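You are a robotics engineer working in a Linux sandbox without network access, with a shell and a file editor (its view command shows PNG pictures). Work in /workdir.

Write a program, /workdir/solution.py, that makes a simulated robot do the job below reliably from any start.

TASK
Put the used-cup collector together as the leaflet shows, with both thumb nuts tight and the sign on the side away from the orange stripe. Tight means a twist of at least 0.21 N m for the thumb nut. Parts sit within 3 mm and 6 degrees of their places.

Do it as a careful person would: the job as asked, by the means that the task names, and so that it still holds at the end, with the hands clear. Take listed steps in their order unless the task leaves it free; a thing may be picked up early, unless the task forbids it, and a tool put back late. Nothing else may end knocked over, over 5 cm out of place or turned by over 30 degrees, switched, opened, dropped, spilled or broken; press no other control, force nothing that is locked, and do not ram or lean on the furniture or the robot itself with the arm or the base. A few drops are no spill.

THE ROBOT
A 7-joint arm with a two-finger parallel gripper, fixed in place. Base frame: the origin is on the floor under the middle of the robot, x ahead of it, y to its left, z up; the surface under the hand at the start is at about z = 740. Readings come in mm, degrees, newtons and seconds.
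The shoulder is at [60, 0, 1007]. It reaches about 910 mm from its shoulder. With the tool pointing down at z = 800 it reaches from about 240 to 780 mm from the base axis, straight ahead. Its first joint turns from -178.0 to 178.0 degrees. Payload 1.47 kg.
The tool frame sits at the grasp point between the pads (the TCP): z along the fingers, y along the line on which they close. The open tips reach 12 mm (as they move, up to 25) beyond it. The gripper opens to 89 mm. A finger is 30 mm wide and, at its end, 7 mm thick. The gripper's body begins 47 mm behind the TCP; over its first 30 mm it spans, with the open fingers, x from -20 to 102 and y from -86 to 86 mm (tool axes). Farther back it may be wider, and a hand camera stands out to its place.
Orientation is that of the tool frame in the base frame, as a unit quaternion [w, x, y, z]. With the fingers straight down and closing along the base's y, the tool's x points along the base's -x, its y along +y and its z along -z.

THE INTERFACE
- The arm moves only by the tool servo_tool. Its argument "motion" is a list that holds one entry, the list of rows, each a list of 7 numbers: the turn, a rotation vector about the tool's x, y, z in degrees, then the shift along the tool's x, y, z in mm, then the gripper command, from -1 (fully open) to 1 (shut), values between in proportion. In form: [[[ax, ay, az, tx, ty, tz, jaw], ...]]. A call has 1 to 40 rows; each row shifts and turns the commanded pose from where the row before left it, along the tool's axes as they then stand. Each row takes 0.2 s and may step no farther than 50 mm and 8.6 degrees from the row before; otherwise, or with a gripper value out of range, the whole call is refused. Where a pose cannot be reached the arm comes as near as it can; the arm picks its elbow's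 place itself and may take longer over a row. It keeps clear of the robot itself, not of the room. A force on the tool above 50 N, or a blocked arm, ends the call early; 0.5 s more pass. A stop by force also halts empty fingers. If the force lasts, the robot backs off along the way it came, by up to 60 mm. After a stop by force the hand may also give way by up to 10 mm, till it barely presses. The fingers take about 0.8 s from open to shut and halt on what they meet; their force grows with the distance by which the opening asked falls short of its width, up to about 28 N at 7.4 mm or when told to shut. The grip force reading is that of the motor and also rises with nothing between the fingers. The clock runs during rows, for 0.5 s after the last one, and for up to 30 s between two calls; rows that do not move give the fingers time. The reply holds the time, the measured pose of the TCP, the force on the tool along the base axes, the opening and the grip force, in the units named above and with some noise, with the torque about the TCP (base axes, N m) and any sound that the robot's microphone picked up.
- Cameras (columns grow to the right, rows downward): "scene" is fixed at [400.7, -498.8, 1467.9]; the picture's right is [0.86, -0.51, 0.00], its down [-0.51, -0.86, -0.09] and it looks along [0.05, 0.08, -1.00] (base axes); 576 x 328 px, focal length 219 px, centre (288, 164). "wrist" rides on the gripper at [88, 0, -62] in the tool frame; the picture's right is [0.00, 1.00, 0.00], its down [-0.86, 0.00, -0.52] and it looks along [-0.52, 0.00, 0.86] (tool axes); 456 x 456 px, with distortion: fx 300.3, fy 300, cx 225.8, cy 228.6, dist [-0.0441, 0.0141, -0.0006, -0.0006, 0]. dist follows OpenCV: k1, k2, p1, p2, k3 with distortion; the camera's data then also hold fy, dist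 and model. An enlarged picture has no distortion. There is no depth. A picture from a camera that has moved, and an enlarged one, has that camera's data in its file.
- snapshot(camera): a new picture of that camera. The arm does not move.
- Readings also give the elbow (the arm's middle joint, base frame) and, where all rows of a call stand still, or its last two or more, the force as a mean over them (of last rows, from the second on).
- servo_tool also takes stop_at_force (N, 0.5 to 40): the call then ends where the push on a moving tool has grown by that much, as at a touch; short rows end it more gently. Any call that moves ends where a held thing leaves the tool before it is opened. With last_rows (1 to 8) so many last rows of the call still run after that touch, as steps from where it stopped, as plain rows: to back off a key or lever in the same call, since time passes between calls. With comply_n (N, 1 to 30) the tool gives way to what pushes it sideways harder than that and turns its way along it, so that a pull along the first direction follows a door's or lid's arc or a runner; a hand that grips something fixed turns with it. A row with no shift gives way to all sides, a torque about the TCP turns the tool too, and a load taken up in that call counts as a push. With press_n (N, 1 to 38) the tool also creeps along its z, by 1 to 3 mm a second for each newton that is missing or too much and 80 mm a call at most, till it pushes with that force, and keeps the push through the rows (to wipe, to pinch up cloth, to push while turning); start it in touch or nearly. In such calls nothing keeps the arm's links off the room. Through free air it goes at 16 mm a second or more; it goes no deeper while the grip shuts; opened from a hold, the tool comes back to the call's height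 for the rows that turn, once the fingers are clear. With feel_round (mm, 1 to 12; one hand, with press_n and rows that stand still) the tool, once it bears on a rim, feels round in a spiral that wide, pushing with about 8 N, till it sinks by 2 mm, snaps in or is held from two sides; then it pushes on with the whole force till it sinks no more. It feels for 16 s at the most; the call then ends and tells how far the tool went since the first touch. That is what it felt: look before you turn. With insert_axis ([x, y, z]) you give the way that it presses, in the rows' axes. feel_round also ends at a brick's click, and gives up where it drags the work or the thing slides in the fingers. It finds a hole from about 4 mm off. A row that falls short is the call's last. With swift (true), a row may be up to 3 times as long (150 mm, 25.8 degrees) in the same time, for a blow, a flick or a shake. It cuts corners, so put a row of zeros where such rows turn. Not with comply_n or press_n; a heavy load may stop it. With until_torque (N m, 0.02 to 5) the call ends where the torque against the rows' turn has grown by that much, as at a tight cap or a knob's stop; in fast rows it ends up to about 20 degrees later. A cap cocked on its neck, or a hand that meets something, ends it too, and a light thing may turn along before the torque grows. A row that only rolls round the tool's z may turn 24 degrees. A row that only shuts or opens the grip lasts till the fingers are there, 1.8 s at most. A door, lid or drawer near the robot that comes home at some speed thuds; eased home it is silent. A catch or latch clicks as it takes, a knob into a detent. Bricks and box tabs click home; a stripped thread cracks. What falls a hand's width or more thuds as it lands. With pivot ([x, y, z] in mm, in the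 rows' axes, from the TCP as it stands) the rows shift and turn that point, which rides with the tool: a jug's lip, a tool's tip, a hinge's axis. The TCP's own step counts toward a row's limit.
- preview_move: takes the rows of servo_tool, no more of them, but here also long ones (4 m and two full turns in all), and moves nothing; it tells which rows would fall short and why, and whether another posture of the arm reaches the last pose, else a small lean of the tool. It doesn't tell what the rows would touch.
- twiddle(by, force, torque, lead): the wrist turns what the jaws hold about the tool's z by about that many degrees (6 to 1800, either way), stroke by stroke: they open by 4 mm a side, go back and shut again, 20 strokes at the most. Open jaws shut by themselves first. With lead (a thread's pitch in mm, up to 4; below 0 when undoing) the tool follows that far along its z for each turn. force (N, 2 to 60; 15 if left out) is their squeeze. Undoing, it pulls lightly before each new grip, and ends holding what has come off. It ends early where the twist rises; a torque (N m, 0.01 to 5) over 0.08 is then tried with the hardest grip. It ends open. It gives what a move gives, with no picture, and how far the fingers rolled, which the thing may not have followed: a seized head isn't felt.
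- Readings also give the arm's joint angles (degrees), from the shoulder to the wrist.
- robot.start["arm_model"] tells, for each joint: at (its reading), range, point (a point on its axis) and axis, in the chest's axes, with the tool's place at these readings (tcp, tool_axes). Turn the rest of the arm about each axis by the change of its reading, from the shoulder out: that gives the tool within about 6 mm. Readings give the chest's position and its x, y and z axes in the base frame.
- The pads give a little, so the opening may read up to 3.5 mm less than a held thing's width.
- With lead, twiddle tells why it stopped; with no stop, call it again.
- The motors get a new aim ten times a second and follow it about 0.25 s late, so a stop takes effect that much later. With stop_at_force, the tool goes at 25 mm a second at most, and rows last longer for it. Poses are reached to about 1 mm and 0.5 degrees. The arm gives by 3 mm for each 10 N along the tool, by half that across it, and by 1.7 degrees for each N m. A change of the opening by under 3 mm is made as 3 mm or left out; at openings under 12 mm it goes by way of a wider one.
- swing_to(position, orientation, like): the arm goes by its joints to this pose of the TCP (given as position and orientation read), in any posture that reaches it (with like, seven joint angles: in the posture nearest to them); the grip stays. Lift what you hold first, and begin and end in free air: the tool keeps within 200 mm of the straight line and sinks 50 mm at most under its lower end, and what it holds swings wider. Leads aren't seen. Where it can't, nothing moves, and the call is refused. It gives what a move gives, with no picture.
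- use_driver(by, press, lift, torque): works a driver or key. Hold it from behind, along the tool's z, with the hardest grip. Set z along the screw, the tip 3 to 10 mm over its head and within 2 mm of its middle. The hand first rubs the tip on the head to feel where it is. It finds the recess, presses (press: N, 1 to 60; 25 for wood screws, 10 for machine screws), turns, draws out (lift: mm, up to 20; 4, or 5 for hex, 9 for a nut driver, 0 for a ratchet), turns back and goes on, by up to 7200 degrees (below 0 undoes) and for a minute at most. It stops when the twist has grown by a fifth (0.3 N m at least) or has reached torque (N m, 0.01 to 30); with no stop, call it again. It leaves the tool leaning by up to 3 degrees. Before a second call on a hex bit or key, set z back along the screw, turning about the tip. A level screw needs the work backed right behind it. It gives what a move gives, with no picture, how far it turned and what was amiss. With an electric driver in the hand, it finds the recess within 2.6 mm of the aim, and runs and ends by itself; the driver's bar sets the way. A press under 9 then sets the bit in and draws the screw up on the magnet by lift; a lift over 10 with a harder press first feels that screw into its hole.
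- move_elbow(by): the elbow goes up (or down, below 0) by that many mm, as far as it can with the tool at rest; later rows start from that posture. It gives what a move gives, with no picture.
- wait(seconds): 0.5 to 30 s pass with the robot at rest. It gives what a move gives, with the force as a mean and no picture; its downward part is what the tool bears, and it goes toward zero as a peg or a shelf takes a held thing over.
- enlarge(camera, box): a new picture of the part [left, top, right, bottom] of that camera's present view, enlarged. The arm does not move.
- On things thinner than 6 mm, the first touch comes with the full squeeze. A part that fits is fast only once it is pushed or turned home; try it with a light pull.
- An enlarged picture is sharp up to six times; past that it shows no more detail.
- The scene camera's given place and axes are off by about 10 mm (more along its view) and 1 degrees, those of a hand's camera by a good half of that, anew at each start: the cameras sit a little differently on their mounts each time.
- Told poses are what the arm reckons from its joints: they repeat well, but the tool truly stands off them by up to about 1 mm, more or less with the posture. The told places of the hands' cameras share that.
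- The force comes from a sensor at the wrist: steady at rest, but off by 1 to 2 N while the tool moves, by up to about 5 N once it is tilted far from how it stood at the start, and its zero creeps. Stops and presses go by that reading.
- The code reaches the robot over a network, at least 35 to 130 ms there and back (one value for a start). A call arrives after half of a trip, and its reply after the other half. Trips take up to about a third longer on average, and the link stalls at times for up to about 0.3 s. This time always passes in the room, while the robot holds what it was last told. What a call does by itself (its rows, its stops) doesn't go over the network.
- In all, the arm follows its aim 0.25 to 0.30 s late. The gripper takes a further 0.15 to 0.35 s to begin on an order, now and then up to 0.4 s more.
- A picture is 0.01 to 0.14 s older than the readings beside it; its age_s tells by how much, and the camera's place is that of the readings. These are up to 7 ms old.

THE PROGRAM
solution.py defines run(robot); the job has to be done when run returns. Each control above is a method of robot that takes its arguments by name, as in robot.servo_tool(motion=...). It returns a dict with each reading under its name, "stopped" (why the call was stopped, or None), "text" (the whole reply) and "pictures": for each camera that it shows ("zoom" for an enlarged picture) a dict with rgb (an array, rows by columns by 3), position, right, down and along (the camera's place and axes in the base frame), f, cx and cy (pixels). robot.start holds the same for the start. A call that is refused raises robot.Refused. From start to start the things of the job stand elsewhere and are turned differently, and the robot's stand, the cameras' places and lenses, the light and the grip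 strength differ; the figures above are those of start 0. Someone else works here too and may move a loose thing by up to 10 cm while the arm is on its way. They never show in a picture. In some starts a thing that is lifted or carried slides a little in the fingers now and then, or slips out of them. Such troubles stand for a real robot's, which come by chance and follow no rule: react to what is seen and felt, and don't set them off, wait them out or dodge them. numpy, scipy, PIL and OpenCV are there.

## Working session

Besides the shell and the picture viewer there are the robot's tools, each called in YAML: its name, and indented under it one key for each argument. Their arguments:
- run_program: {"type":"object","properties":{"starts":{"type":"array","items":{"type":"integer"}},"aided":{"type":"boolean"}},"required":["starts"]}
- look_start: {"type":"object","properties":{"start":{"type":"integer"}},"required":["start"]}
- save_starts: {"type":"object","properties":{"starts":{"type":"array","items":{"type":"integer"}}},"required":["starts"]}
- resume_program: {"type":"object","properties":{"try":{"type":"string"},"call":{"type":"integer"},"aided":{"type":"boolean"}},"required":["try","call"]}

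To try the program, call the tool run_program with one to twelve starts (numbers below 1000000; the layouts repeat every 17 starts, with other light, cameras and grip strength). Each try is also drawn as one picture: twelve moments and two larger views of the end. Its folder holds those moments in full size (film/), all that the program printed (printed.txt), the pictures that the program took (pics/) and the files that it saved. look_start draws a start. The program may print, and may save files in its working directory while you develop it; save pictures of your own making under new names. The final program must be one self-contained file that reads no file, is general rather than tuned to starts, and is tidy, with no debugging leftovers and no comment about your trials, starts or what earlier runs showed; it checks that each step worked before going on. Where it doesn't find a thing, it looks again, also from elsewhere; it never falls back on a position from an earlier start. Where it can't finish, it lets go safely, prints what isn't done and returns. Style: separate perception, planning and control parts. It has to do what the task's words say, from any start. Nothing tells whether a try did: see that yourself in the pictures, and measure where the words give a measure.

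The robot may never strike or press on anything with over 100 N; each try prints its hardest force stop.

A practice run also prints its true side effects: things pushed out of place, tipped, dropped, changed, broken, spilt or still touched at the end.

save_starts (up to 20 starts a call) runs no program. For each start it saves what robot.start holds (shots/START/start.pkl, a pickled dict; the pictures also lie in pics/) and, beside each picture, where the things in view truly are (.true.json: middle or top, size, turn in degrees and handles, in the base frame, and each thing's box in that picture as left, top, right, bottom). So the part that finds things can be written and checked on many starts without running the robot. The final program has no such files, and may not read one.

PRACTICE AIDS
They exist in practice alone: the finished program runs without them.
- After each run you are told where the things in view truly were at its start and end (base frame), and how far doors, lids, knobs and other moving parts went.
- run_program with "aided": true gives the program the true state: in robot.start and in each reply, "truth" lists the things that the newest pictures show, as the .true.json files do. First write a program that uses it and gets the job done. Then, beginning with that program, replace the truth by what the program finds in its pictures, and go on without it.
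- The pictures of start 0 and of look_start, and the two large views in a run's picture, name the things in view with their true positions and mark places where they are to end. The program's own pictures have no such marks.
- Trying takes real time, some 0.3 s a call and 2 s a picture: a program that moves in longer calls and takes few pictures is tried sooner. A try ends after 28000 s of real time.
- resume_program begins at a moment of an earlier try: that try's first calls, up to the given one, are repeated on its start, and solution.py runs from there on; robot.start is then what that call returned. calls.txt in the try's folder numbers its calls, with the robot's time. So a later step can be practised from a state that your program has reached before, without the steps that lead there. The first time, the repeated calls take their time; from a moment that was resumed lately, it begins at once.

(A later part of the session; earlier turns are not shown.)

```bash
cd /workdir/dev; wc -l src/*.py dbg.py; cat src/a_geometry.py src/b_shapes.py src/c_parts.py
```

```text
   91 src/a_geometry.py
  189 src/b_shapes.py
   69 src/c_parts.py
  367 src/d_perception.py
   54 src/e_kinematics.py
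  189 src/f_planning.py
   84 src/g_control.py
  389 src/h_job.py
   78 dbg.py
 1510 total
"""Assembles the used-cup collector as its leaflet shows.

Lengths are in mm and angles in degrees. A pose is a 4 x 4 matrix.

  geometry    small helpers for poses
  parts       what the parts look like and where they belong
  perception  finds and measures parts in the hand camera's pictures
  planning    arm postures, free paths and grasps
  control     moves the arm and the gripper
  the job     the leaflet's steps, each one checked
"""
import itertools

import cv2
import numpy as np
from scipy.optimize import least_squares
from scipy.spatial.transform import Rotation


# ============================================================================
# Geometry
# ============================================================================

X, Y, Z = np.eye(3)


def unit(v):
    v = np.asarray(v, float)
    return v / np.maximum(np.linalg.norm(v, axis=-1, keepdims=True), 1e-12)


def turn(axis, angle):
    return Rotation.from_rotvec(unit(axis) * angle, degrees=True).as_matrix()


def turn_vector(rotation):
    return Rotation.from_matrix(rotation).as_rotvec(degrees=True)


def turn_between(a, b):
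    """The smallest rotation that takes direction a to direction b."""
    axis = np.cross(a, b)
    return turn(axis if np.linalg.norm(axis) > 1e-9 else np.cross(a, [.6, .8, 0]), angle_between(a, b))


def angle_between(a, b):
    return np.degrees(np.arccos(np.clip(unit(a) @ unit(b), -1, 1)))


def heading(v):
    return np.degrees(np.arctan2(v[1], v[0]))


def wrap(angle):
    return (angle + 180) % 360 - 180


def pose(position=(0, 0, 0), rotation=np.eye(3)):
    matrix = np.eye(4)
    matrix[:3, :3], matrix[:3, 3] = rotation, position
    return matrix


def twist(values):
    """The pose made of a shift and a rotation vector, six numbers in all."""
    return pose(values[:3], Rotation.from_rotvec(values[3:], degrees=True).as_matrix())


def twist_of(matrix):
    return np.r_[matrix[:3, 3], turn_vector(matrix[:3, :3])]


def inverse(matrix):
    return pose(-matrix[:3, :3].T @ matrix[:3, 3], matrix[:3, :3].T)


def apply(matrix, points):
    return np.asarray(points, float) @ matrix[:3, :3].T + matrix[:3, 3]


def shifted(matrix, shift):
    return pose(matrix[:3, 3] + shift, matrix[:3, :3])


def between(a, b, share):
    return a @ twist(share * twist_of(inverse(a) @ b))


HALF_TURN = pose(rotation=turn(Z, 180))


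# ============================================================================
# Parts
# ============================================================================

def _line(a, b, spacing):
    count = np.linalg.norm(b - a) / spacing
    count = int(np.clip(max(count, min(4 * count, 8)), 1, 120))  # short edges get more than their share
    steps = (np.arange(count)[:, None] + .5) / count
    return a + steps * (b - a), np.tile(unit(b - a), (count, 1))


class Lathe:
    """A body turned about an upright axis, from its closed (radius, height) profile."""
    CELL = .1

    def __init__(self, profile, at=(0, 0), soft=()):
        self.profile, self.at, self.soft = np.array(profile, float), np.r_[at, 0.], soft
        self.low = self.profile.min(0) - 1
        cells = np.round((self.profile - self.low) / self.CELL).astype(np.int32)
        cells[self.profile[:, 0] == 0, 0] = 0
        self.section = np.zeros(cells.max(0)[::-1] + 10, np.uint8)
        cv2.fillPoly(self.section, [cells], 1)
        self.section = cv2.erode(self.section, np.ones((5, 5), np.uint8)) > 0

    def contains(self, points):
        p = points - self.at
        column = (np.hypot(p[..., 0], p[..., 1]) - self.low[0]) / self.CELL
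        row = (p[..., 2] - self.low[1]) / self.CELL
        rows, columns = self.section.shape
        return self.section[np.clip(row, 0, rows - 1).astype(int), np.clip(column, 0, columns - 1).astype(int)]

    def edges(self, eye, spacing):
        """Its sharp rims, and its flanks and soft rims where they outline it for the eye."""
        eye = eye - self.at
        steps = np.roll(self.profile, -1, 0) - self.profile
        for i, (r, z) in enumerate(self.profile):
            if r == 0:
                continue
            a = np.linspace(0, 2 * np.pi, int(np.clip(2 * np.pi * r / spacing, 10, 200)), endpoint=False)
            if i in self.soft:
                sight = np.c_[np.full(len(a), z - eye[2]), eye[0] * np.cos(a) + eye[1] * np.sin(a) - r]
                a = a[(sight @ steps[i - 1]) * (sight @ steps[i]) < 0]
            yield (self.at + np.c_[r * np.cos(a), r * np.sin(a), np.full(len(a), z)],
                   np.c_[-np.sin(a), np.cos(a), 0 * a])
            widening, rise = steps[i]
            if rise > 1.6:
                cosine = (r + (eye[2] - z) * widening / rise) / max(np.hypot(*eye[:2]), 1e-6)
                for side in (-1, 1) if abs(cosine) < .95 else ():
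                    a = np.arctan2(eye[1], eye[0]) + side * np.arccos(cosine)
                    out = np.array([np.cos(a), np.sin(a), 0])
                    foot = self.at + r * out + z * Z
                    yield _line(foot, foot + widening * out + rise * Z, spacing)


class Block:
    """A box whose upright corners may be rounded."""

    def __init__(self, size, heights, at=(0, 0), corner=0.):
        self.half = np.r_[size, heights[1] - heights[0]] / 2
        self.middle, self.corner = np.r_[at, np.mean(heights)], corner

    def contains(self, points, margin=.2):
        out = np.abs(points - self.middle) - (self.half - margin)
        rounded = np.hypot(*np.moveaxis(np.maximum(out[..., :2] + self.corner, 0), -1, 0))
        return (rounded <= self.corner) & (out[..., 2] < 0)

    def edges(self, eye, spacing):
        for along in range(2 if self.corner else 3):
            reach = np.eye(3)[along] * (self.half[along] - self.corner)
            for signs in itertools.product((-1, 1), repeat=2):
                middle = self.middle + np.insert(signs, along, 0) * self.half
                yield _line(middle - reach, middle + reach, spacing)


class Hole:
    """A piece that is cut out of the others."""

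    def __init__(self, piece):
        self.piece, self.edges = piece, piece.edges

    def contains(self, points):
        return np.any([self.piece.contains(points + shift) for shift in .5 * np.r_[np.eye(3), -np.eye(3)]], 0)


class Shape:
    """Pieces joined to one rigid body."""

    def __init__(self, *pieces):
        self.pieces = pieces

    def contains(self, points):
        inside = np.zeros(points.shape[:-1], bool)
        for piece in self.pieces:
            if isinstance(piece, Hole):
                inside[inside] = ~piece.contains(points[inside])
            else:
                inside |= piece.contains(points)
        return inside

    def edges(self, eye, spacing):
        lines = [line for piece in self.pieces for line in piece.edges(eye, spacing)]
        return np.vstack([points for points, _ in lines]), np.vstack([ways for _, ways in lines])

    def hides(self, points, eye, depth=150):
        steps = np.r_[np.arange(.6, 12, .8), np.arange(12, depth, 2.)]
        return self.contains(points[:, None] + unit(eye - points)[:, None] * steps[:, None]).any(1)


def disc(radius, low, high, at=(0, 0)):
    return Lathe([(0, low), (radius, low), (radius, high), (0, high)], at)


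class Bulk:
    """An upright box (length, width) or cylinder (diameter,) that a thing fills."""

    def __init__(self, size, heights, at=(0, 0), bore=0):
        self.round, self.bore = len(size) == 1, bore
        self.half = np.array([size[0], size[-1], heights[1] - heights[0]]) / 2
        self.middle = np.r_[at, np.mean(heights)]

    def distance(self, points):
        out = np.abs(points - self.middle)
        if self.round:
            radius = np.hypot(out[..., 0], out[..., 1])
            across = np.maximum(radius - self.half[0], self.bore / 2 - radius if self.bore else -np.inf)
            out = np.stack([across, out[..., 2] - self.half[2]], -1)
        else:
            out = out - self.half
        return np.linalg.norm(np.maximum(out, 0), axis=-1) + np.minimum(out.max(-1), 0)

    def skin(self, spacing):
        """Points on its surface."""
        x, y, z = (np.linspace(-h, h, int(2 * h / spacing) + 2) for h in self.half)
        if self.round:
            a = np.linspace(0, 2 * np.pi, 16, endpoint=False)
            points = [(self.half[0] * np.cos(b), self.half[0] * np.sin(b), h) for b in a for h in z]
        else:
            points = [p for p in itertools.product(x, y, z) if (np.abs(p) >= self.half - 1e-6).any()]
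        return self.middle + np.array(points)


class Grip:
    """A way to hold a part: the fingers close on `point`, which lies `bite` behind their tips."""

    def __init__(self, point, bite, width, opening, spins=(0,), leans=range(-120, 121, 10)):
        self.point, self.bite, self.width, self.opening = np.array(point, float), bite, width, opening
        self.spins, self.leans = spins, leans


class Part:
    """A kind of thing: its looks, the room it takes, the ways it can lie on the table and how it is held.

    Its frame has the origin under its middle and z up, as it stands in the collector.
    """

    def __init__(self, name, shape, bulk, paint, painted=None, rests=(np.eye(4),), symmetry=0, landmark=None,
                 grip=None):
        self.name, self.shape, self.bulk, self.paint = name, shape, bulk, paint
        self.rests, self.grip = rests, grip
        self.symmetry = symmetry  # the turn about z after which it looks the same; 0 if it is round
        self.landmark = landmark  # a round piece of it that is quick to find, and where that sits
        self.skin = np.vstack([piece.skin(15) for piece in bulk])
        low, high = self.skin.min(0), self.skin.max(0)
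        self.middle, self.size = (low + high) / 2, np.linalg.norm(high - low)
        tried = np.random.default_rng(0).uniform(low, high, (6000, 3))
        self.flecks = tried[(painted or shape).contains(tried)][:40]


class Thing:
    """A part in its present place."""

    def __init__(self, part, at):
        self.part, self.at = part, at
        self.loose = part.grip is not None  # it is still to be fitted
        self.source = at  # where it was last picked up

    @property
    def middle(self):
        return apply(self.at, self.part.middle)

    @property
    def skin(self):
        return apply(self.at, self.part.skin)


def lying(tilt, height):
    return pose((0, 0, height), turn(Y, tilt))


TABLE = 740.
DECK = 14.      # top of the base's slab
SPIGOT_Y = 82.  # the tubes' seats, to either side of the middle
POST_Y = 147.
POST_TOP = 167.
PLATE_FOOT = DECK + 130
PLATE_TOP = 6.
COLLAR_TOP = 22.
SLOT_X = 45.
SLOT_TOP = 20.
SPOUT = 38.     # length of the funnel's spout
LEDGE = 59.     # height of the ledge in the funnel
THREAD = 7.5    # a nut drops onto its post till it stands this far above the plate
PITCH = 1.25
SIDES = (-1, 1)

_SPIGOT = [(0, DECK), (42.4, DECK), (42.4, DECK + 7), (39, DECK + 12), (0, DECK + 12)]
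_SPIGOTS = [Lathe(_SPIGOT, (0, side * SPIGOT_Y), soft=[2]) for side in SIDES]
_RING = Lathe([(27.9, DECK), (32, DECK), (32, DECK + 8), (29.4, DECK + 8), (27.9, DECK + 6.5)], soft=[4])
_POSTS = [Lathe([(0, DECK), (4, DECK), (4, POST_TOP - 1.2), (3, POST_TOP), (0, POST_TOP)],
                (0, side * POST_Y), soft=[2]) for side in SIDES]
_COLLAR = Lathe([(10.5, PLATE_TOP), (19, PLATE_TOP), (19, COLLAR_TOP), (12, COLLAR_TOP), (10.5, COLLAR_TOP - 1.5)],
                soft=[0, 4])

SLOT = Shape(Block((10.8, 66.8), (PLATE_TOP, SLOT_TOP), (SLOT_X, 0), corner=2),
             Hole(Block((4.7, 60.7), (PLATE_TOP, SLOT_TOP), (SLOT_X, 0))))
SPIGOT = Part("spigot", Shape(Lathe(_SPIGOT, soft=[2])), [Bulk((85,), (DECK, DECK + 12))], "dark")
COLLAR = Part("collar", Shape(_COLLAR), [Bulk((38,), (PLATE_TOP, COLLAR_TOP))], "dark")
BASE = Part("base", Shape(*_SPIGOTS, _RING, *_POSTS),
            [Bulk((116, 330), (0, DECK))] + [Bulk((8,), (0, POST_TOP), (0, side * POST_Y)) for side in SIDES]
            + [Bulk((85,), (0, DECK + 12), (0, side * SPIGOT_Y)) for side in SIDES],
            "dark", Shape(*_SPIGOTS), symmetry=360, landmark=(SPIGOT, (0, SPIGOT_Y, 0)))
BOTTLE = Part("drain bottle",
              Shape(Lathe([(0, 0), (27, 0), (27, 93), (15.5, 108), (15.5, 120), (13.5, 120), (13.5, 2), (0, 2)],
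                          soft=[2, 3, 6])),
              [Bulk((54,), (0, 100)), Bulk((31,), (100, 120))], "pale",
              Shape(disc(24, 5, 85)), [np.eye(4), lying(90, 27)],
              grip=Grip((0, 0, 78), 14, 54, 74))
TUBE = Part("cup tube", Shape(Lathe([(43, 0), (46, 0), (46, 130), (43, 130)])),
            [Bulk((92,), (0, 130))], "green", rests=[np.eye(4), lying(90, 46)],
            grip=Grip((0, 44.5, 116), 14, 4, 34, spins=(0, 180)))
PLATE = Part("top plate",
             Shape(Block((110, 330), (1, PLATE_TOP), corner=12), _COLLAR, *SLOT.pieces,
                   *[Hole(disc(radius, 1, PLATE_TOP, (0, side * y)))
                     for radius, y in ((41.45, SPIGOT_Y), (4.7, POST_Y)) for side in SIDES]),
             [Bulk((110, 330), (0, PLATE_TOP)), Bulk((38,), (0, COLLAR_TOP)),
              Bulk((11, 67), (0, SLOT_TOP), (SLOT_X, 0))], "dark", rests=[pose((0, 0, 9))], symmetry=360,
             landmark=(COLLAR, (0, 0, 0)),
             grip=Grip((0, 0, 14), 6, 38, 46, spins=(0, 180, 90, 270), leans=(0, -5, 5, -10, 10)))
NUT = Part("thumb nut",
           Shape(Lathe([(4.35, 0), (10, 0), (10, 5), (14.6, 5), (14.6, 14), (14.05, 15), (4.35, 15)], soft=[0, 2, 4])),
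           [Bulk((30,), (0, 15))], "neutral", rests=[np.eye(4), lying(90, 15)], grip=Grip((0, 0, 10), 7, 30, 46))
FUNNEL = Part("drain funnel",
              Shape(Lathe([(7.5, 0), (8.6, 0), (10, 1.5), (10, SPOUT), (16.5, SPOUT), (29, 53.7), (29, 70), (26.5, 70),
                           (26.5, LEDGE), (21, LEDGE), (21, 52), (7.5, 40)], soft=[0, 1, 2, 3, 4, 5, 8, 10, 11])),
              [Bulk((20,), (0, SPOUT)), Bulk((44,), (SPOUT, LEDGE)), Bulk((58,), (47, 70), bore=53)], "orange",
              rests=[np.eye(4), lying(70.5, 9.9), lying(180, 70)], grip=Grip((0, 0, 62), 9, 58, 74))
STRAINER = Part("strainer",
                Shape(Lathe([(0, 0), (24.75, 0), (24.75, 3), (6.5, 3), (6.5, 24), (5.5, 25), (0, 25)], soft=[1, 4])),
                [Bulk((49.5,), (0, 3)), Bulk((13,), (0, 25))], "neutral",
                rests=[np.eye(4), lying(130, 20.1), lying(180, 25)], grip=Grip((0, 0, 19), 7, 13, 22))
SIGN = Part("sign", Shape(Block((4, 60), (0, 110))), [Bulk((4, 60), (0, 110))], "yellow",
            Shape(Block((4, 56), (20, 108))), [np.eye(4), lying(90, 2)], symmetry=180,
            grip=Grip((0, 0, 94), 14, 4, 28, spins=[90]))
SIGN_HOLDER = Part("sign's holder", Shape(Block((11, 67), (0, 16))), [Bulk((12, 68), (0, 16))], "blue", symmetry=180)
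FUNNEL_STAND = Part("funnel's stand", Shape(Lathe([(10.5, 0), (16, 0), (16, 36), (11.5, 36), (10.5, 35)], soft=[0, 4])),
                    [Bulk((32,), (0, 36), bore=22)], "blue")
```

```bash
cd /workdir/dev; cat src/d_perception.py
```

```text
# ============================================================================
# Perception
# ============================================================================

FINGER = (0, 18, 38, 50, 75), (7, 10, 16, 36, 42)  # its thickness at these distances behind the tip


def tip_reach(opening):
    """How far the fingertips stand out beyond the TCP: the fingers swing on 55 mm links."""
    return np.sqrt(55 ** 2 - (opening / 2 - 9) ** 2) - 29.9


def finger_corners(opening):
    """For each finger, the corners of its tapering stretches, in the tool frame."""
    sections = list(zip(*FINGER))
    return [np.array([(x, side * (opening / 2 + y), tip_reach(opening) - back)
                      for back, thickness in stretch for y in (0, thickness) for x in (-15, 15)])
            for side in SIDES for stretch in zip(sections, sections[1:])]


class Camera:
    """The hand camera: its told place on the tool, and how it truly sits on its mount."""

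    def __init__(self, picture, tool):
        self.on_tool = inverse(tool) @ pose(picture["position"], self.axes(picture))
        self.focal, self.centre = picture["f"], np.array([picture["cx"], picture["cy"]])
        self.width = picture["rgb"].shape[1]
        self.mount = np.eye(4)
        cast = picture["rgb"][-56:-16, np.r_[10:50, -50:-10]].mean((0, 1))  # the black fingers fill these corners
        self.balance = (cast.mean() / cast).clip(.6, 1.6).astype(np.float32)

    @staticmethod
    def axes(picture):
        return Rotation.from_matrix(np.c_[picture["right"], picture["down"], picture["along"]]).as_matrix()

    def box_around(self, tool, points):
        """The square of the picture that holds these points."""
        seen = apply(inverse(tool @ self.on_tool @ self.mount), points)
        pixels = np.clip(seen[:, :2] / np.maximum(seen[:, 2:], 1) * self.focal + self.centre, 0, self.width)
        low, high = pixels.min(0), pixels.max(0)
        side = int(np.clip((high - low).max() + 10, self.width / 5, self.width))
        left, top = np.clip((low + high - side) / 2, 0, self.width - side).astype(int).tolist()
        return [left, top, left + side, top + side]


class View:
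    """One undistorted picture of the hand camera."""

    def __init__(self, camera, picture, tcp, opening):
        self.camera, self.tool = camera, pose(tcp, camera.axes(picture) @ camera.on_tool[:3, :3].T)
        self.told = self.tool @ camera.on_tool
        self.focal, self.centre = picture["f"], np.array([picture["cx"], picture["cy"]]) - .5
        self.rgb = cv2.GaussianBlur(picture["rgb"] * camera.balance, (0, 0), .9)
        self.free = np.zeros(self.rgb.shape[:2], np.uint8)
        self.free[4:-4, 4:-4] = 1
        for corners in finger_corners(opening):
            self.cover(apply(self.tool, corners))
        across, down = (cv2.Sobel(self.rgb, cv2.CV_32F, dx, 1 - dx, scale=1 / 8) for dx in (1, 0))
        xx, yy, xy = (across ** 2).sum(2), (down ** 2).sum(2), (across * down).sum(2)
        self.grain = max(np.sqrt(np.median(xx + yy)), .5)
        self._directions = {0: np.dstack([xx - yy, 2 * xy]) / (xx + yy + (2.5 * self.grain) ** 2)[..., None]}
        self._paints = {}

    @property
    def pose(self):
        return self.told @ self.camera.mount

    def project(self, points, camera_pose=None):
        seen = apply(inverse(self.pose if camera_pose is None else camera_pose), points)
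        return seen[..., :2] / np.maximum(seen[..., 2:], 1) * self.focal + self.centre

    def scale(self, point):
        """mm per pixel at a point."""
        return np.linalg.norm(point - self.pose[:3, 3]) / self.focal

    def cover(self, corners, margin=1.):
        """Leaves out the stretch of the picture that a convex thing hides."""
        hull = cv2.convexHull(np.clip(self.project(corners), -5000, 5000).astype(np.int32))
        cv2.fillPoly(self.free, [hull], 0)
        cv2.polylines(self.free, [hull], True, 0, 4 + int(2 * margin / self.scale(corners.mean(0))))

    def read(self, layer, pixels):
        """A layer's values at these pixels, and whether each is in clear view."""
        x, y = (np.clip(pixels[..., i] + .5, 0, layer.shape[1 - i] - 1).astype(int) for i in (0, 1))
        return layer[y, x], self.free[y, x] > 0

    def directions(self, blur):
        """The edges' doubled normal directions; near unit length on any clear edge."""
        blur = round(blur)
        if blur not in self._directions:
            self._directions[blur] = cv2.GaussianBlur(self._directions[0], (0, 0), blur)
        return self._directions[blur]

    def paint(self, name):
        """Where the picture has this kind of colour."""
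        if name not in self._paints:
            r, g, b = np.moveaxis(self.rgb + 4, 2, 0)
            neutral = (np.abs(np.log(b / r) - .05) < .25) & (np.abs(np.log(g * g / (r * b))) < .25)
            self._paints[name] = {
                "green": (g > 1.25 * r) & (g > .98 * b),
                "orange": (r > 1.35 * g) & (r > 1.7 * b),
                "yellow": (g > 1.4 * b) & (r > .9 * g) & (r < 1.4 * g),
                "blue": (b > 1.25 * r) & (b > g),
                "dark": neutral & (g < .9 * np.median(g)),
                "pale": neutral & (g > .6 * np.median(g)),
                "neutral": neutral}[name]
        return self._paints[name]

    def hidden(self, points, things):
        """Which points lie behind one of these things."""
        eye, behind = self.pose[:3, 3], np.zeros(len(points), bool)
        ways, lengths = unit(eye - points), np.linalg.norm(eye - points, axis=1)
        for thing in things:
            back = inverse(thing.at)
            for bulk in thing.part.bulk:
                offset, radius = apply(thing.at, bulk.middle) - points, np.linalg.norm(bulk.half)
                near = np.flatnonzero(~behind & (np.linalg.norm(np.cross(offset, ways), axis=1) < radius))
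                gone, least = np.full(len(near), 5.), np.full(len(near), np.inf)
                for _ in range(14 if len(near) else 0):
                    ahead = bulk.distance(apply(back, points[near] + gone[:, None] * ways[near]))
                    gone, least = np.minimum(gone + np.maximum(ahead, 3), lengths[near]), np.minimum(least, ahead)
                behind[near] = least < .7
        return behind

    def outline(self, shape, at, spacing=5, blockers=()):
        """The shape's edge points that the camera can see, and their normals in the picture."""
        eye = apply(inverse(at), self.pose[:3, 3])
        points, ways = shape.edges(eye, spacing * self.scale(at[:3, 3]))
        pixels = self.project(apply(at, points))
        keep = (np.abs(pixels / len(self.free) - .5) < .6).all(1)
        keep[keep] = ~shape.hides(points[keep], eye)
        keep[keep] = ~self.hidden(apply(at, points[keep]), blockers)
        along = unit(self.project(apply(at, points[keep] + .1 * ways[keep])) - pixels[keep])
        return points[keep], np.c_[along[:, 1], -along[:, 0]]

    def edge_match(self, points, normals, blur=0):
        """How well sets of points lie on edges with these normals (up to 1), and the share in view."""
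        found, clear = self.read(self.directions(blur), self.project(points))
        wanted = np.c_[normals[:, 0] ** 2 - normals[:, 1] ** 2, 2 * normals[:, 0] * normals[:, 1]]
        count = clear.sum(-1)
        return ((found * wanted).sum(-1) * clear).sum(-1) / np.maximum(count, 12), count / max(len(normals), 1)

    def paint_match(self, name, points):
        """The share of each set of points that has this colour, and the share in view."""
        found, clear = self.read(self.paint(name), self.project(points))
        return (found & clear).sum(-1) / np.maximum(clear.sum(-1), 1), clear.mean(-1)

    def nearest_edges(self, pixels, normals, reach):
        """For each pixel, how far along its normal the nearest clear edge is, and how sure that is."""
        steps = np.arange(-reach - 1, reach + 1.01, .5)
        colours = 0
        for aside in (-2, 0, 2):
            grid = pixels[:, None] + normals[:, None] * steps[:, None] + aside * normals[:, None, ::-1] * [1, -1]
            colours += cv2.remap(self.rgb, grid.astype(np.float32), None, cv2.INTER_CUBIC,
                                 borderMode=cv2.BORDER_REPLICATE) / 3
        slope = np.linalg.norm(colours[:, 2:] - colours[:, :-2], axis=2) / self.grain
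        before, here, after, steps = slope[:, :-2], slope[:, 1:-1], slope[:, 2:], steps[2:-2]
        merit = ((here > before) & (here >= after)) * (
            np.minimum(here, 8) * np.exp(-(steps / reach) ** 2) + .01 * here)
        best = np.arange(len(pixels)), merit.argmax(1)
        bend = np.minimum(before[best] - 2 * here[best] + after[best], -1e-6)
        offsets = steps[best[1]] + np.clip(.25 * (before[best] - after[best]) / bend, -.5, .5)
        return offsets, np.clip((here[best] - 1.3) / 3, 0, 1) * (merit[best] > 0) * self.read(self.free, pixels)[1]


class Sighting:
    """A part's pose as a picture shows it, with the share of its edges that were found there."""

    def __init__(self, view, part, at, blockers):
        self.at = at
        points, normals = view.outline(part.shape, at, blockers=blockers)
        self.edges, clear = view.edge_match(apply(at, points), normals)
        self.in_view = clear * len(points) / max(len(view.outline(part.shape, at)[0]), 1)
        paint = view.paint_match(part.paint, apply(at, part.flecks))[0]
        self.merit = self.edges * min(1, .5 + paint) * min(1, self.in_view / .3)


def measure(view, part, guess, spread, blockers=(), frame=None):
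    """Fits a part's edges to a picture.

    `spread` is how far the guess may be off, as a twist in `frame` (the part's middle, level, if left out).
    """
    frame = pose(apply(guess, part.middle)) if frame is None else frame
    spread, local = np.maximum(spread, 1e-3), inverse(frame) @ guess

    def placed(values):
        return frame @ twist(values) @ local

    # Narrow the spread down by trying many poses on ever less blurred edges.
    random = np.random.default_rng(0)
    values, scatter = np.zeros(6), np.diag(spread ** 2.)
    for remaining in range(6, 0, -1):
        points, normals = view.outline(part.shape, placed(values), 8, blockers)
        if len(points) < 12:
            return Sighting(view, part, guess, blockers)
        tried = np.vstack([values, random.multivariate_normal(values, scatter, 500)])
        turns = Rotation.from_rotvec(tried[:, 3:], degrees=True).as_matrix()
        moved = apply(frame, apply(local, points) @ turns.transpose(0, 2, 1) + tried[:, None, :3])
        blur = np.clip(.4 * np.abs(np.diff(view.project(moved[:40]), axis=0)).mean(), 1, 2 * remaining)
        match, in_view = view.edge_match(moved, normals, blur)
        merit = match * np.sqrt(in_view / max(in_view[0], .05)).clip(0, 1) - .002 * ((tried / spread) ** 2).sum(1)
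        best = tried[np.argsort(-merit)[:20]]
        values, scatter = best[:5].mean(0), np.cov(best.T) + .02 * scatter

    def settle(values):
        """Moves the pose till the part's outline lies on the picture's edges."""
        for reach in (5, 4, 3, 3, 2.5, 2.5):
            points, normals = view.outline(part.shape, placed(values), 5, blockers)
            if len(points) < 12:
                break
            pixels = view.project(apply(placed(values), points))
            offsets, weights = view.nearest_edges(pixels, normals, reach)
            weights = weights / (1 + (offsets / (.35 * reach)) ** 2) ** 1.5
            effect = np.array([((view.project(apply(placed(values + nudge), points)) - pixels) * normals).sum(1)
                               for nudge in 1e-3 * np.eye(6)]) / 1e-3
            values = values + np.linalg.solve((effect * weights) @ effect.T + np.diag(2 / spread ** 2),
                                              (effect * weights) @ offsets - 2 * values / spread ** 2)
        return Sighting(view, part, placed(values), blockers)

    near, far = settle(np.zeros(6)), settle(values)
    return far if far.edges > near.edges + .015 else near


def candidates(views, part, rests, places, step, agreeing, most=6):
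    """The likeliest poses of a part that lies in one of these ways at one of these places.

    A pose counts for as much as the weakest of its `agreeing` best pictures makes of it.
    """
    anchor = part.middle
    if part.landmark:
        landmark, anchor = part.landmark
        near = candidates(views, landmark, part.rests[:1], places, step, agreeing, 10)
        places = np.vstack([places[:0]] + [grid(pose([*at[:2, 3], places[0, 2]]), (-4, 5), (-4, 5), 4) for at in near])
    found = []
    for rest in rests:
        origins = places - apply(rest, anchor) * [1, 1, 0]
        flecks = origins[:, None] + apply(rest, part.flecks[:12])
        painted = np.array([np.all(np.greater(view.paint_match(part.paint, flecks), .55), 0) for view in views])
        likely = np.flatnonzero(painted.sum(0) >= agreeing)
        tiles = np.unique(places[likely, :2] // 90, axis=0, return_inverse=True)[1].ravel()
        for tile in np.unique(tiles):
            members = likely[tiles == tile]
            merits = np.zeros((len(views), len(members)))
            for i in np.flatnonzero(painted[:, members].any(1)):
                points, normals = views[i].outline(part.shape, shifted(rest, origins[members].mean(0)),
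                                                   max(3, part.size / 40))
                blur = .5 * step / views[i].scale(origins[members[0]])
                match, in_view = views[i].edge_match(origins[members, None] + apply(rest, points), normals, blur)
                merits[i] = match * painted[i, members] * np.minimum(in_view / .8, 1)
            merits = np.sort(merits, 0)[-agreeing]
            for _ in range(2):
                best = merits.argmax()
                found.append((merits[best], shifted(rest, origins[members[best]])))
                merits[np.linalg.norm(places[members] - places[members[best]], axis=1) < 20] = 0
    chosen = []
    for merit, at in sorted(found, key=lambda item: -item[0]):
        if len(chosen) < most and merit > .05 and not any(same_pose(part, at, other, 12, 20) for other in chosen):
            chosen.append(at)
    return chosen


def same_pose(part, a, b, distance, angle):
    """Whether two poses of a part agree, but for turns that do not show."""
    spin = angle_between(a[:3, 0], b[:3, 0]) if part.symmetry else 0
    spin = min(spin, 180 - spin) if part.symmetry == 180 else spin
    return (np.linalg.norm(apply(a, part.middle) - apply(b, part.middle)) < distance
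            and max(angle_between(a[:3, 2], b[:3, 2]), spin) < angle)


def ways_to_lie(part, rest):
    """The rest pose, turned about the upright in steps fine enough for a search."""
    if not part.symmetry and abs(rest[2, 2]) > .99:
        return [rest]
    span = part.symmetry if part.symmetry and rest[2, 2] > .99 else 360
    return [pose(rotation=turn(Z, a)) @ rest for a in np.arange(0, span, np.clip(1500 / part.size, 4, 15))]


def grid(frame, x_range, y_range, step):
    return apply(frame, list(itertools.product(np.arange(*x_range, step), np.arange(*y_range, step), [0])))


def calibrate(camera, sightings, base):
    """Sets the camera's mount so that all (view, pose) sightings of the base agree; returns the base's pose."""
    marks = np.array([(x, y, DECK + 8) for x in (-40, 40) for y in (-120, 0, 120)]
                     + [(0, side * POST_Y, .7 * POST_TOP) for side in SIDES])
    seen = [view.project(apply(at, marks)) for view, at in sightings]
    spread = np.array([8, 8, 8, 1, 1, 1, 30, 30, 1, .15, .15, 5])

    def misses(values):
        points = apply(base @ twist(values[6:]), marks)
        return np.r_[np.ravel([(view.project(points, view.told @ twist(values[:6])) - pixels)
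                               * view.scale(base[:3, 3]) / .6 for (view, _), pixels in zip(sightings, seen)]),
                     values / spread]

    values = least_squares(misses, np.zeros(12), loss="soft_l1").x
    camera.mount = twist(values[:6])
    return base @ twist(values[6:]), .6 * np.median(np.abs(misses(values)[:-12]))


def slack(shift, rise, tilt, spin):
    """How far a pose may be off: level and upright, in mm, then in tilt and in spin."""
    return np.array([shift, shift, rise, tilt, tilt, spin], float)


def settled(part, at, level):
    """The pose set right for a part that rests on a table at this level, or None if it does not."""
    for rest in part.rests:
        down = at[:3, :3] @ rest[2, :3]
        if angle_between(down, Z) < 6:
            middle, rotation = apply(at, part.middle), turn_between(down, Z) @ at[:3, :3]
            height = level + apply(rest, part.middle)[2]
            if abs(height - middle[2]) < 5:
                return pose([*middle[:2], height] - rotation @ part.middle, rotation)
    return None


def find(views, part, places, step, taken, count=1, agreeing=2):
    """The poses of up to `count` parts of a kind that lie on the table, apart from the things `taken`."""
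    found = []
    for rest in part.rests:
        for guess in candidates(views, part, ways_to_lie(part, rest), places, step, agreeing, 2 + 2 * count):
            showing = [view for view in views if view.paint_match(part.paint, apply(guess, part.flecks))[1] > .75]
            showing.sort(key=lambda view: -view.paint_match(part.paint, apply(guess, part.flecks))[0]
                         / view.scale(guess[:3, 3]))
            spread = slack(5, 4, 3, 3) if part is PLATE else slack(5, 1.5, 1.5, 6)
            sightings = sorted((measure(view, part, guess, spread) for view in showing[:agreeing + 1]),
                               key=lambda sighting: -sighting.merit)[:agreeing]
            if len(sightings) == agreeing and same_pose(part, sightings[0].at, sightings[-1].at, 10, 15):
                found.append((np.mean([sighting.merit for sighting in sightings]), sightings[0].at))
        chosen = []
        for merit, at in sorted(found, key=lambda item: -item[0]):
            others = list(taken) + [Thing(part, other) for _, other in chosen]
            if merit > .48 and len(chosen) < count and not any(overlap(Thing(part, at), other) for other in others):
                chosen.append((merit, at))
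        if len(chosen) == count and chosen[-1][0] > .68:
            break
    return [at for _, at in chosen]


def overlap(a, b):
    """Whether one thing would stand inside the other."""
    if {a.part, b.part} in ({FUNNEL, FUNNEL_STAND}, {SIGN, SIGN_HOLDER}):
        return False
    return any(piece.distance(apply(inverse(outer.at), inner.middle)) < 0
               for inner, outer in ((a, b), (b, a)) for piece in outer.part.bulk)


def slot_side(views, at):
    """The plate's pose, turned by half a turn if the pictures show its slot on the other side."""
    def match(plate):
        matches = []
        for view in views:
            points, normals = view.outline(SLOT, plate, 3)
            matches.append(max(np.prod(view.edge_match(apply(shifted(plate, plate[:3, 0] * dx), points), normals))
                               for dx in np.arange(-2, 2.1, .5)) if len(points) else 0)
        return np.sum(matches)

    return max(at, at @ HALF_TURN, key=match)


def stripe_share(view, base):
    """How much of the stripe's place on the base's -x face is orange, and the share of it in view."""
    rows = np.array([[(-58, y, z) for y in range(-40, 41, 4)] for z in range(2, 13)])
    orange, in_view = view.paint_match("orange", apply(base, rows))
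    return orange.max(), in_view.mean()
```

```bash
cd /workdir/dev; cat src/e_kinematics.py src/f_planning.py src/g_control.py
```

```text
# ============================================================================
# Planning
# ============================================================================

def hand(position, facing, lean=0.):
    """A tool pose with the fingers down and the camera looking towards `facing`.

    A positive lean swings the fingertips towards the camera's side.
    """
    return pose(position, turn(Z, facing) @ turn(Y, lean) @ np.diag([-1., 1, -1]))


class Kinematics:
    """The arm's postures with the elbow straight up."""
    FREE = [0, 1, 3, 4, 5, 6]

    def __init__(self, start):
        model = start["arm_model"]
        chest = pose(start["chest position"], np.transpose(start["chest axes"]))
        self.rest, limits = np.array(model["at"]), np.array(model["range"])
        self.lowest = np.maximum(limits[:, 0] + 10, [-180, -180, -180, 36, -120, 12, -180])
        self.highest = np.minimum(limits[:, 1] - [10, 10, 10, 3, 10, 10, 10], [180, 180, 180, 180, 120, 180, 180])
        self.points = apply(chest, model["point"])
        self.axes = unit(np.array(model["axis"]) @ chest[:3, :3].T)
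        self.tool = chest @ pose(model["tcp"], Rotation.from_matrix(np.transpose(model["tool_axes"])).as_matrix())
        self.shoulder = self.points[0]

    def forward(self, joints):
        """The tool's pose, and the point and the axis of each joint."""
        turns = Rotation.from_rotvec(self.axes * (joints - self.rest)[:, None], degrees=True).as_matrix()
        moved, points, axes = np.eye(4), [], []
        for point, axis, rotation in zip(self.points, self.axes, turns):
            points.append(apply(moved, point))
            axes.append(moved[:3, :3] @ axis)
            moved = moved @ pose(point - rotation @ point, rotation)
        return moved @ self.tool, np.array(points), np.array(axes)

    def solve(self, tool):
        """Joint angles for a tool pose, or None where it is out of easy reach."""
        bearing = heading(tool[:3, 3] - 250 * tool[:3, 2] - self.shoulder)
        level = turn_between(tool[:3, 2], -Z) @ tool[:3, 0]
        joints = np.array([bearing, 10, 0, 100, 0, 70, wrap(bearing - heading(level))])
        for _ in range(30):
            reached, points, axes = self.forward(joints)
            miss = np.r_[tool[:3, 3] - reached[:3, 3], 3.5 * turn_vector(tool[:3, :3] @ reached[:3, :3].T)]
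            if np.abs(miss).max() < .3:
                joints[6] = wrap(joints[6])
                return joints if ((joints > self.lowest) & (joints < self.highest)).all() else None
            effect = np.c_[np.radians(np.cross(axes, reached[:3, 3] - points)), 3.5 * axes][self.FREE].T
            step = np.linalg.solve(effect.T @ effect + .02 * np.eye(6), effect.T @ miss)
            joints[self.FREE] += step * min(1, 25 / np.abs(step).max())
        return None


def hand_points(opening):
    """Points all over the gripper, its camera and the wrist, in the tool frame."""
    fingers = [(x, side * (opening / 2 + share * np.interp(back, *FINGER)), tip_reach(opening) - back)
               for side in SIDES for back in range(0, 76, 5) for x in (-15, -5, 5, 15) for share in (0, .5, 1)]
    return np.vstack([fingers, _HAND_BODY])


_HAND_BODY = np.vstack([piece.skin(14) for piece in (
    Bulk((44, 100), (-77, -47)), Bulk((76, 106), (-150, -77)), Bulk((88,), (-290, -150)),
    Bulk((34, 60), (-88, -47), (87, 0)), Bulk((66, 40), (-150, -88), (71, 0)))])


class Scene:
    """The things of the job, and the room around them that the arm must keep out of.

    `site` lies under the middle of the base, with x pointing away from the robot.
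    """

    def __init__(self, site, shoulder, overhead_camera):
        self.site, self.things = site, []
        self.unseen = []  # room that is kept clear till it has been looked at
        leaflet = site @ pose((87, 0, 100), turn(Y, 36))
        self.table = (Bulk((3000, 3000), (-100, 0)), site)
        self.robot = (Bulk((240,), (-600, 100)), pose(shoulder))
        self.surroundings = [
            (Bulk((260, 450), (0, 100), (207, 0)), site), (Bulk((10, 430), (0, 332), (5, 0)), leaflet),
            (Bulk((100, 3000), (0, 900), (350, 0)), site), (Bulk((100,), (-30, 200)), pose(overhead_camera)),
            (Bulk((540, 400), (0, 70), (30, 670)), site), (Bulk((220, 400), (0, 370), (190, 670)), site),
            (Bulk((540, 400), (0, 40), (30, -680)), site)]

    def of(self, part):
        return [thing for thing in self.things if thing.part is part]

    def obstacles(self, without=()):
        return self.surroundings + self.unseen + [(piece, thing.at) for thing in self.things if thing not in without
                                                  for piece in thing.part.bulk]

    def open_table(self, step):
        """Places all over the table where a part may lie."""
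        places = grid(np.eye(4), (-260, 290), (-470, 460), step)
        return apply(self.site, places[(places[:, 0] < 78) | (np.abs(places[:, 1]) > 222)])


def gap(points, obstacles, enough=40.):
    """The least distance from the points to the obstacles, counted up to `enough`."""
    middle = (points.min(0) + points.max(0)) / 2
    radius = np.linalg.norm(points - middle, axis=1).max()
    for bulk, at in obstacles:
        back = inverse(at)
        if bulk.distance(apply(back, middle)) < radius + enough:
            enough = min(enough, bulk.distance(apply(back, points)).min())
    return enough


def backed(tool, distance):
    return shifted(tool, -distance * tool[:3, 2])


def spins(part):
    """The turns about its own axis that leave a part looking the same."""
    return [pose(rotation=turn(Z, angle)) for angle in range(0, 360, part.symmetry or 15)]


class Planner:
    """Chooses tool poses and paths that the arm can reach and that touch nothing."""
    LINK_RADIUS = 58

    def __init__(self, kinematics, scene, camera):
        self.kinematics, self.scene, self.camera = kinematics, scene, camera

    def room(self, joints, points, without=(), table=True):
        """How far the arm, and these points that ride on the tool, are from everything."""
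        tool, centres, _ = self.kinematics.forward(joints)
        obstacles = self.scene.obstacles(without) + [self.scene.table] * table
        links = np.vstack([np.linspace(a, b, 8) for a, b in zip(centres[3:6], centres[4:7])])
        return min(gap(apply(tool, points), obstacles + [self.scene.robot]),
                   gap(links, obstacles + [self.scene.table], 40 + self.LINK_RADIUS) - self.LINK_RADIUS)

    def free(self, tool, points, margin, fold=180):
        """Whether the arm gets there with this margin, and without folding its elbow beyond `fold`."""
        joints = self.kinematics.solve(tool)
        return joints is not None and joints[3] < fold and self.room(joints, points) > margin

    def viewpoint(self, target, distance, facing, lean, points):
        """A free tool pose that shows the target from about this distance and side."""
        options = itertools.product(range(-180, 180, 30), (0, -15, 15, -30, 30), (1, .8, 1.2, .6))
        for aside, tilt, share in sorted(options, key=lambda o: abs(o[0]) / 3 + abs(o[1]) + 70 * abs(o[2] - 1)):
            tool = hand((0, 0, 0), facing + aside, lean + tilt)
            tool = shifted(tool, target - apply(tool @ self.camera.on_tool, share * distance * Z))
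            if self.free(tool, points, 30, 155):
                return tool
        return None

    def way_out(self, tool, distance, points):
        """The farthest reachable pose, up to this distance behind the tool, that is not cramped."""
        for back in range(distance, 40, -10):
            if self.free(backed(tool, back), points, 2):
                return backed(tool, back)
        return backed(tool, min(distance, 40))

    def exits(self, tool, joints, points):
        """(distance, tool pose, posture, room) for the places that a free straight move leads to."""
        found = [(0, tool, joints, self.room(joints, points))]
        inward = unit((self.kinematics.shoulder - tool[:3, 3]) * [1, 1, 0])
        for way in Z, unit(Z + .5 * inward), unit(Z - .5 * inward), -tool[:3, 2]:
            for distance in range(20, 321, 20):
                moved = shifted(tool, distance * way)
                posture = self.kinematics.solve(moved)
                room = -np.inf if posture is None else self.room(posture, points)
                if room < min(found[0][3] - 1, 6):
                    break
                if distance % 40 == 0 and not any(np.allclose(moved, other[1], atol=5) for other in found):
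                    found.append((distance + 20 * (way is not Z), moved, posture, room))
        return found

    def route(self, start, joints, goal, points):
        """A free way: the pose to go straight to, and the postures to swing through from there.

        The last of them leads straight to the goal. None if there is no such way.
        """
        end = self.kinematics.solve(goal)
        if end is None:
            return None

        def clear(a, b):
            between = np.linspace(a, b, int(np.abs(b - a) @ [12, 12, 6, 9, 6, 6, 3] / 25) + 3)[1:-1]
            order = np.argsort([format(i + 1, "012b")[::-1] for i in range(len(between))])
            return all(self.room(posture, points) > margin for posture in between[order])

        outs, ins = self.exits(start, joints, points), self.exits(goal, end, points)
        detours = [self.kinematics.solve(pose(apply(self.scene.site, (x, y, z)), tool[:3, :3]))
                   for z in (220, 300, 150) for x in (-150, -230) for y in (0, -200, 200) for tool in (start, goal)]
        for margin in 25, 10:
            pairs = sorted(((a, b) for a in outs for b in ins if min(a[3], b[3]) > margin),
                           key=lambda pair: pair[0][0] + pair[1][0])
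            for a, b in pairs:
                if clear(a[2], b[2]):
                    return a[1], [b[2]]
            for via in (posture for posture in detours if posture is not None):
                a = next((a for a in outs if a[3] > margin and clear(a[2], via)), None)
                b = a and next((b for b in ins if b[3] > margin and clear(via, b[2])), None)
                if b and self.room(via, points) > margin:
                    return a[1], [via, b[2]]
        return None

    def holds(self, part):
        """The tool's poses in the part's frame that hold it, the straightest first."""
        grip, size = part.grip, tip_reach(part.grip.width)
        for lean, spin in itertools.product(sorted(grip.leans, key=abs), grip.spins):
            hold = backed(hand(grip.point, spin, lean), size - grip.bite)
            if gap(apply(hold, _HAND_BODY), [(piece, np.eye(4)) for piece in part.bulk]) > 3:
                yield hold, abs(lean)

    def stance(self, part, at, hold, without, margin=2.):
        """The best turn of a part at `at` for the hand to stand in this hold, and its drawback.

        The hand has to be free there, and also a little way up and back.
        """
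        points, options = hand_points(part.grip.opening), []
        for spin in spins(part):
            tool = at @ spin @ hold
            if abs(tool[2, 1]) > .15 or gap(apply(tool, points), [self.scene.table]) < 1:
                continue
            room = min(gap(apply(shifted(tool, out * unit(Z - tool[:3, 2])), points),
                           self.scene.obstacles(without), 20) for out in (0, 25, 50))
            if room > margin:
                options.append((60 / room + angle_between(tool[:3, 2], -Z) / 4, spin))
        best = (np.inf, None)
        for drawback, spin in sorted(options, key=lambda option: option[0]):
            if drawback >= best[0]:
                break
            tool = at @ spin @ hold
            postures = [self.kinematics.solve(t) for t in (tool, shifted(tool, 40 * Z), backed(tool, 40))]
            if all(q is not None and self.room(q, points, without, table=False) > margin for q in postures):
                drawback += max(0, abs(postures[0][6]) - 130) / 10 + max(0, postures[0][3] - 140) / 5
                best = min(best, (drawback, spin), key=lambda option: option[0])
        return best

    def grasp(self, thing, seat):
        """The hold (tool pose in the thing's frame) for picking a thing up so that it can be put at `seat`."""
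        best = (np.inf, None)
        for hold, lean in self.holds(thing.part):
            if lean / 4 >= best[0]:
                break
            picking, spin = self.stance(thing.part, thing.at, hold, [thing])
            if picking < best[0]:
                placing = self.stance(thing.part, seat, hold, [thing])[0]
                best = min(best, (picking + placing + lean / 4, spin @ hold), key=lambda option: option[0])
        return best[1]
# ============================================================================
# Control
# ============================================================================

class Trouble(Exception):
    """Something did not go as planned; the step is tried again."""


class Arm:
    """Moves the tool and the fingers, and keeps the latest readings."""
    WIDEST = 88.9

    def __init__(self, robot, kinematics):
        self.robot, self.kinematics, self.jaw = robot, kinematics, -1.
        self._read(robot.start)
        self.aim = self.tool  # the commanded pose, from which the rows of servo_tool count

    def _read(self, reply):
        w, x, y, z = reply["orientation"]
        self.tool = pose(reply["position"], Rotation.from_quat([x, y, z, w]).as_matrix())
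        self.joints, self.opening = np.array(reply["joint angles"]), reply["grip_width"]
        self.force, self.torque = np.array(reply["force"]), np.array(reply["ft_torque"])
        self.stopped, self.text = reply.get("stopped"), reply.get("text")

    def _servo(self, rows, **options):
        self._read(self.robot.servo_tool(motion=[[[*map(float, row), self.jaw] for row in rows]], **options))

    def picture(self, box):
        return self.robot.enlarge(camera="wrist", box=box)["pictures"]["zoom"]

    def rest(self, seconds=.5):
        self._read(self.robot.wait(seconds=seconds))

    def follow(self, path, **options):
        """Goes through these poses, which lie close together; False if it was stopped on the way."""
        for first in range(0, len(path), 40):
            poses = [self.aim] + path[first:first + 40]
            self._servo([np.roll(twist_of(inverse(a) @ b), 3) for a, b in zip(poses, poses[1:])], **options)
            self.aim = poses[-1]
            if self.stopped:
                self.aim = self.tool
                if "on the row's line" in self.stopped:
                    line = [between(a, b, share) for a, b in zip(poses, poses[1:]) for share in np.linspace(0, 1, 21)]
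                    self.aim = min(line, key=lambda at: np.linalg.norm((at - self.tool)[:3, 3]))
                return False
        return True

    def move(self, goal, step=25., **options):
        """Goes straight to the goal; False if it was stopped on the way."""
        way = twist_of(inverse(self.aim) @ goal)
        count = int(np.ceil(max(np.linalg.norm(way[:3]) / step, np.linalg.norm(way[3:]) / 6, 1)))
        return self.follow([between(self.aim, goal, (i + 1) / count) for i in range(count)], **options)

    def feel(self, goal, force=5):
        """Goes slowly to the goal; False if it touched something first."""
        return self.move(goal, 4, stop_at_force=force)

    def swing(self, joints):
        """Goes by the joints to this posture; False if it was stopped on the way."""
        tool = self.kinematics.forward(joints)[0]
        x, y, z, w = Rotation.from_matrix(tool[:3, :3]).as_quat().tolist()
        try:
            self._read(self.robot.swing_to(position=tool[:3, 3].tolist(), orientation=[w, x, y, z],
                                           like=joints.tolist()))
        except self.robot.Refused:
            count = int(np.abs(joints - self.joints) @ [15, 15, 10, 10, 8, 8, 6] / 35) + 2
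            path = [self.kinematics.forward(posture)[0] for posture in np.linspace(self.joints, joints, count)]
            return self.move(path[0]) and self.follow(path[1:])
        self.aim = self.tool if self.stopped else tool
        return not self.stopped

    def set_fingers(self, opening):
        self.jaw = float(np.clip(1 - 2 * opening / self.WIDEST, -1, 1))
        self._servo(np.zeros((2, 6)))

    def search_hole(self, direction, radius, force):
        """Presses the held part along `direction` and lets it feel round for the way in."""
        self._servo(np.zeros((2, 6)), press_n=force, feel_round=radius,
                    insert_axis=(self.aim[:3, :3].T @ direction).tolist())
        self.aim = self.tool

    def twiddle(self, by, **options):
        self._read(self.robot.twiddle(by=by, **options))
        self.aim, self.jaw = self.tool, float(np.clip(1 - 2 * self.opening / self.WIDEST, -1, 1))
```

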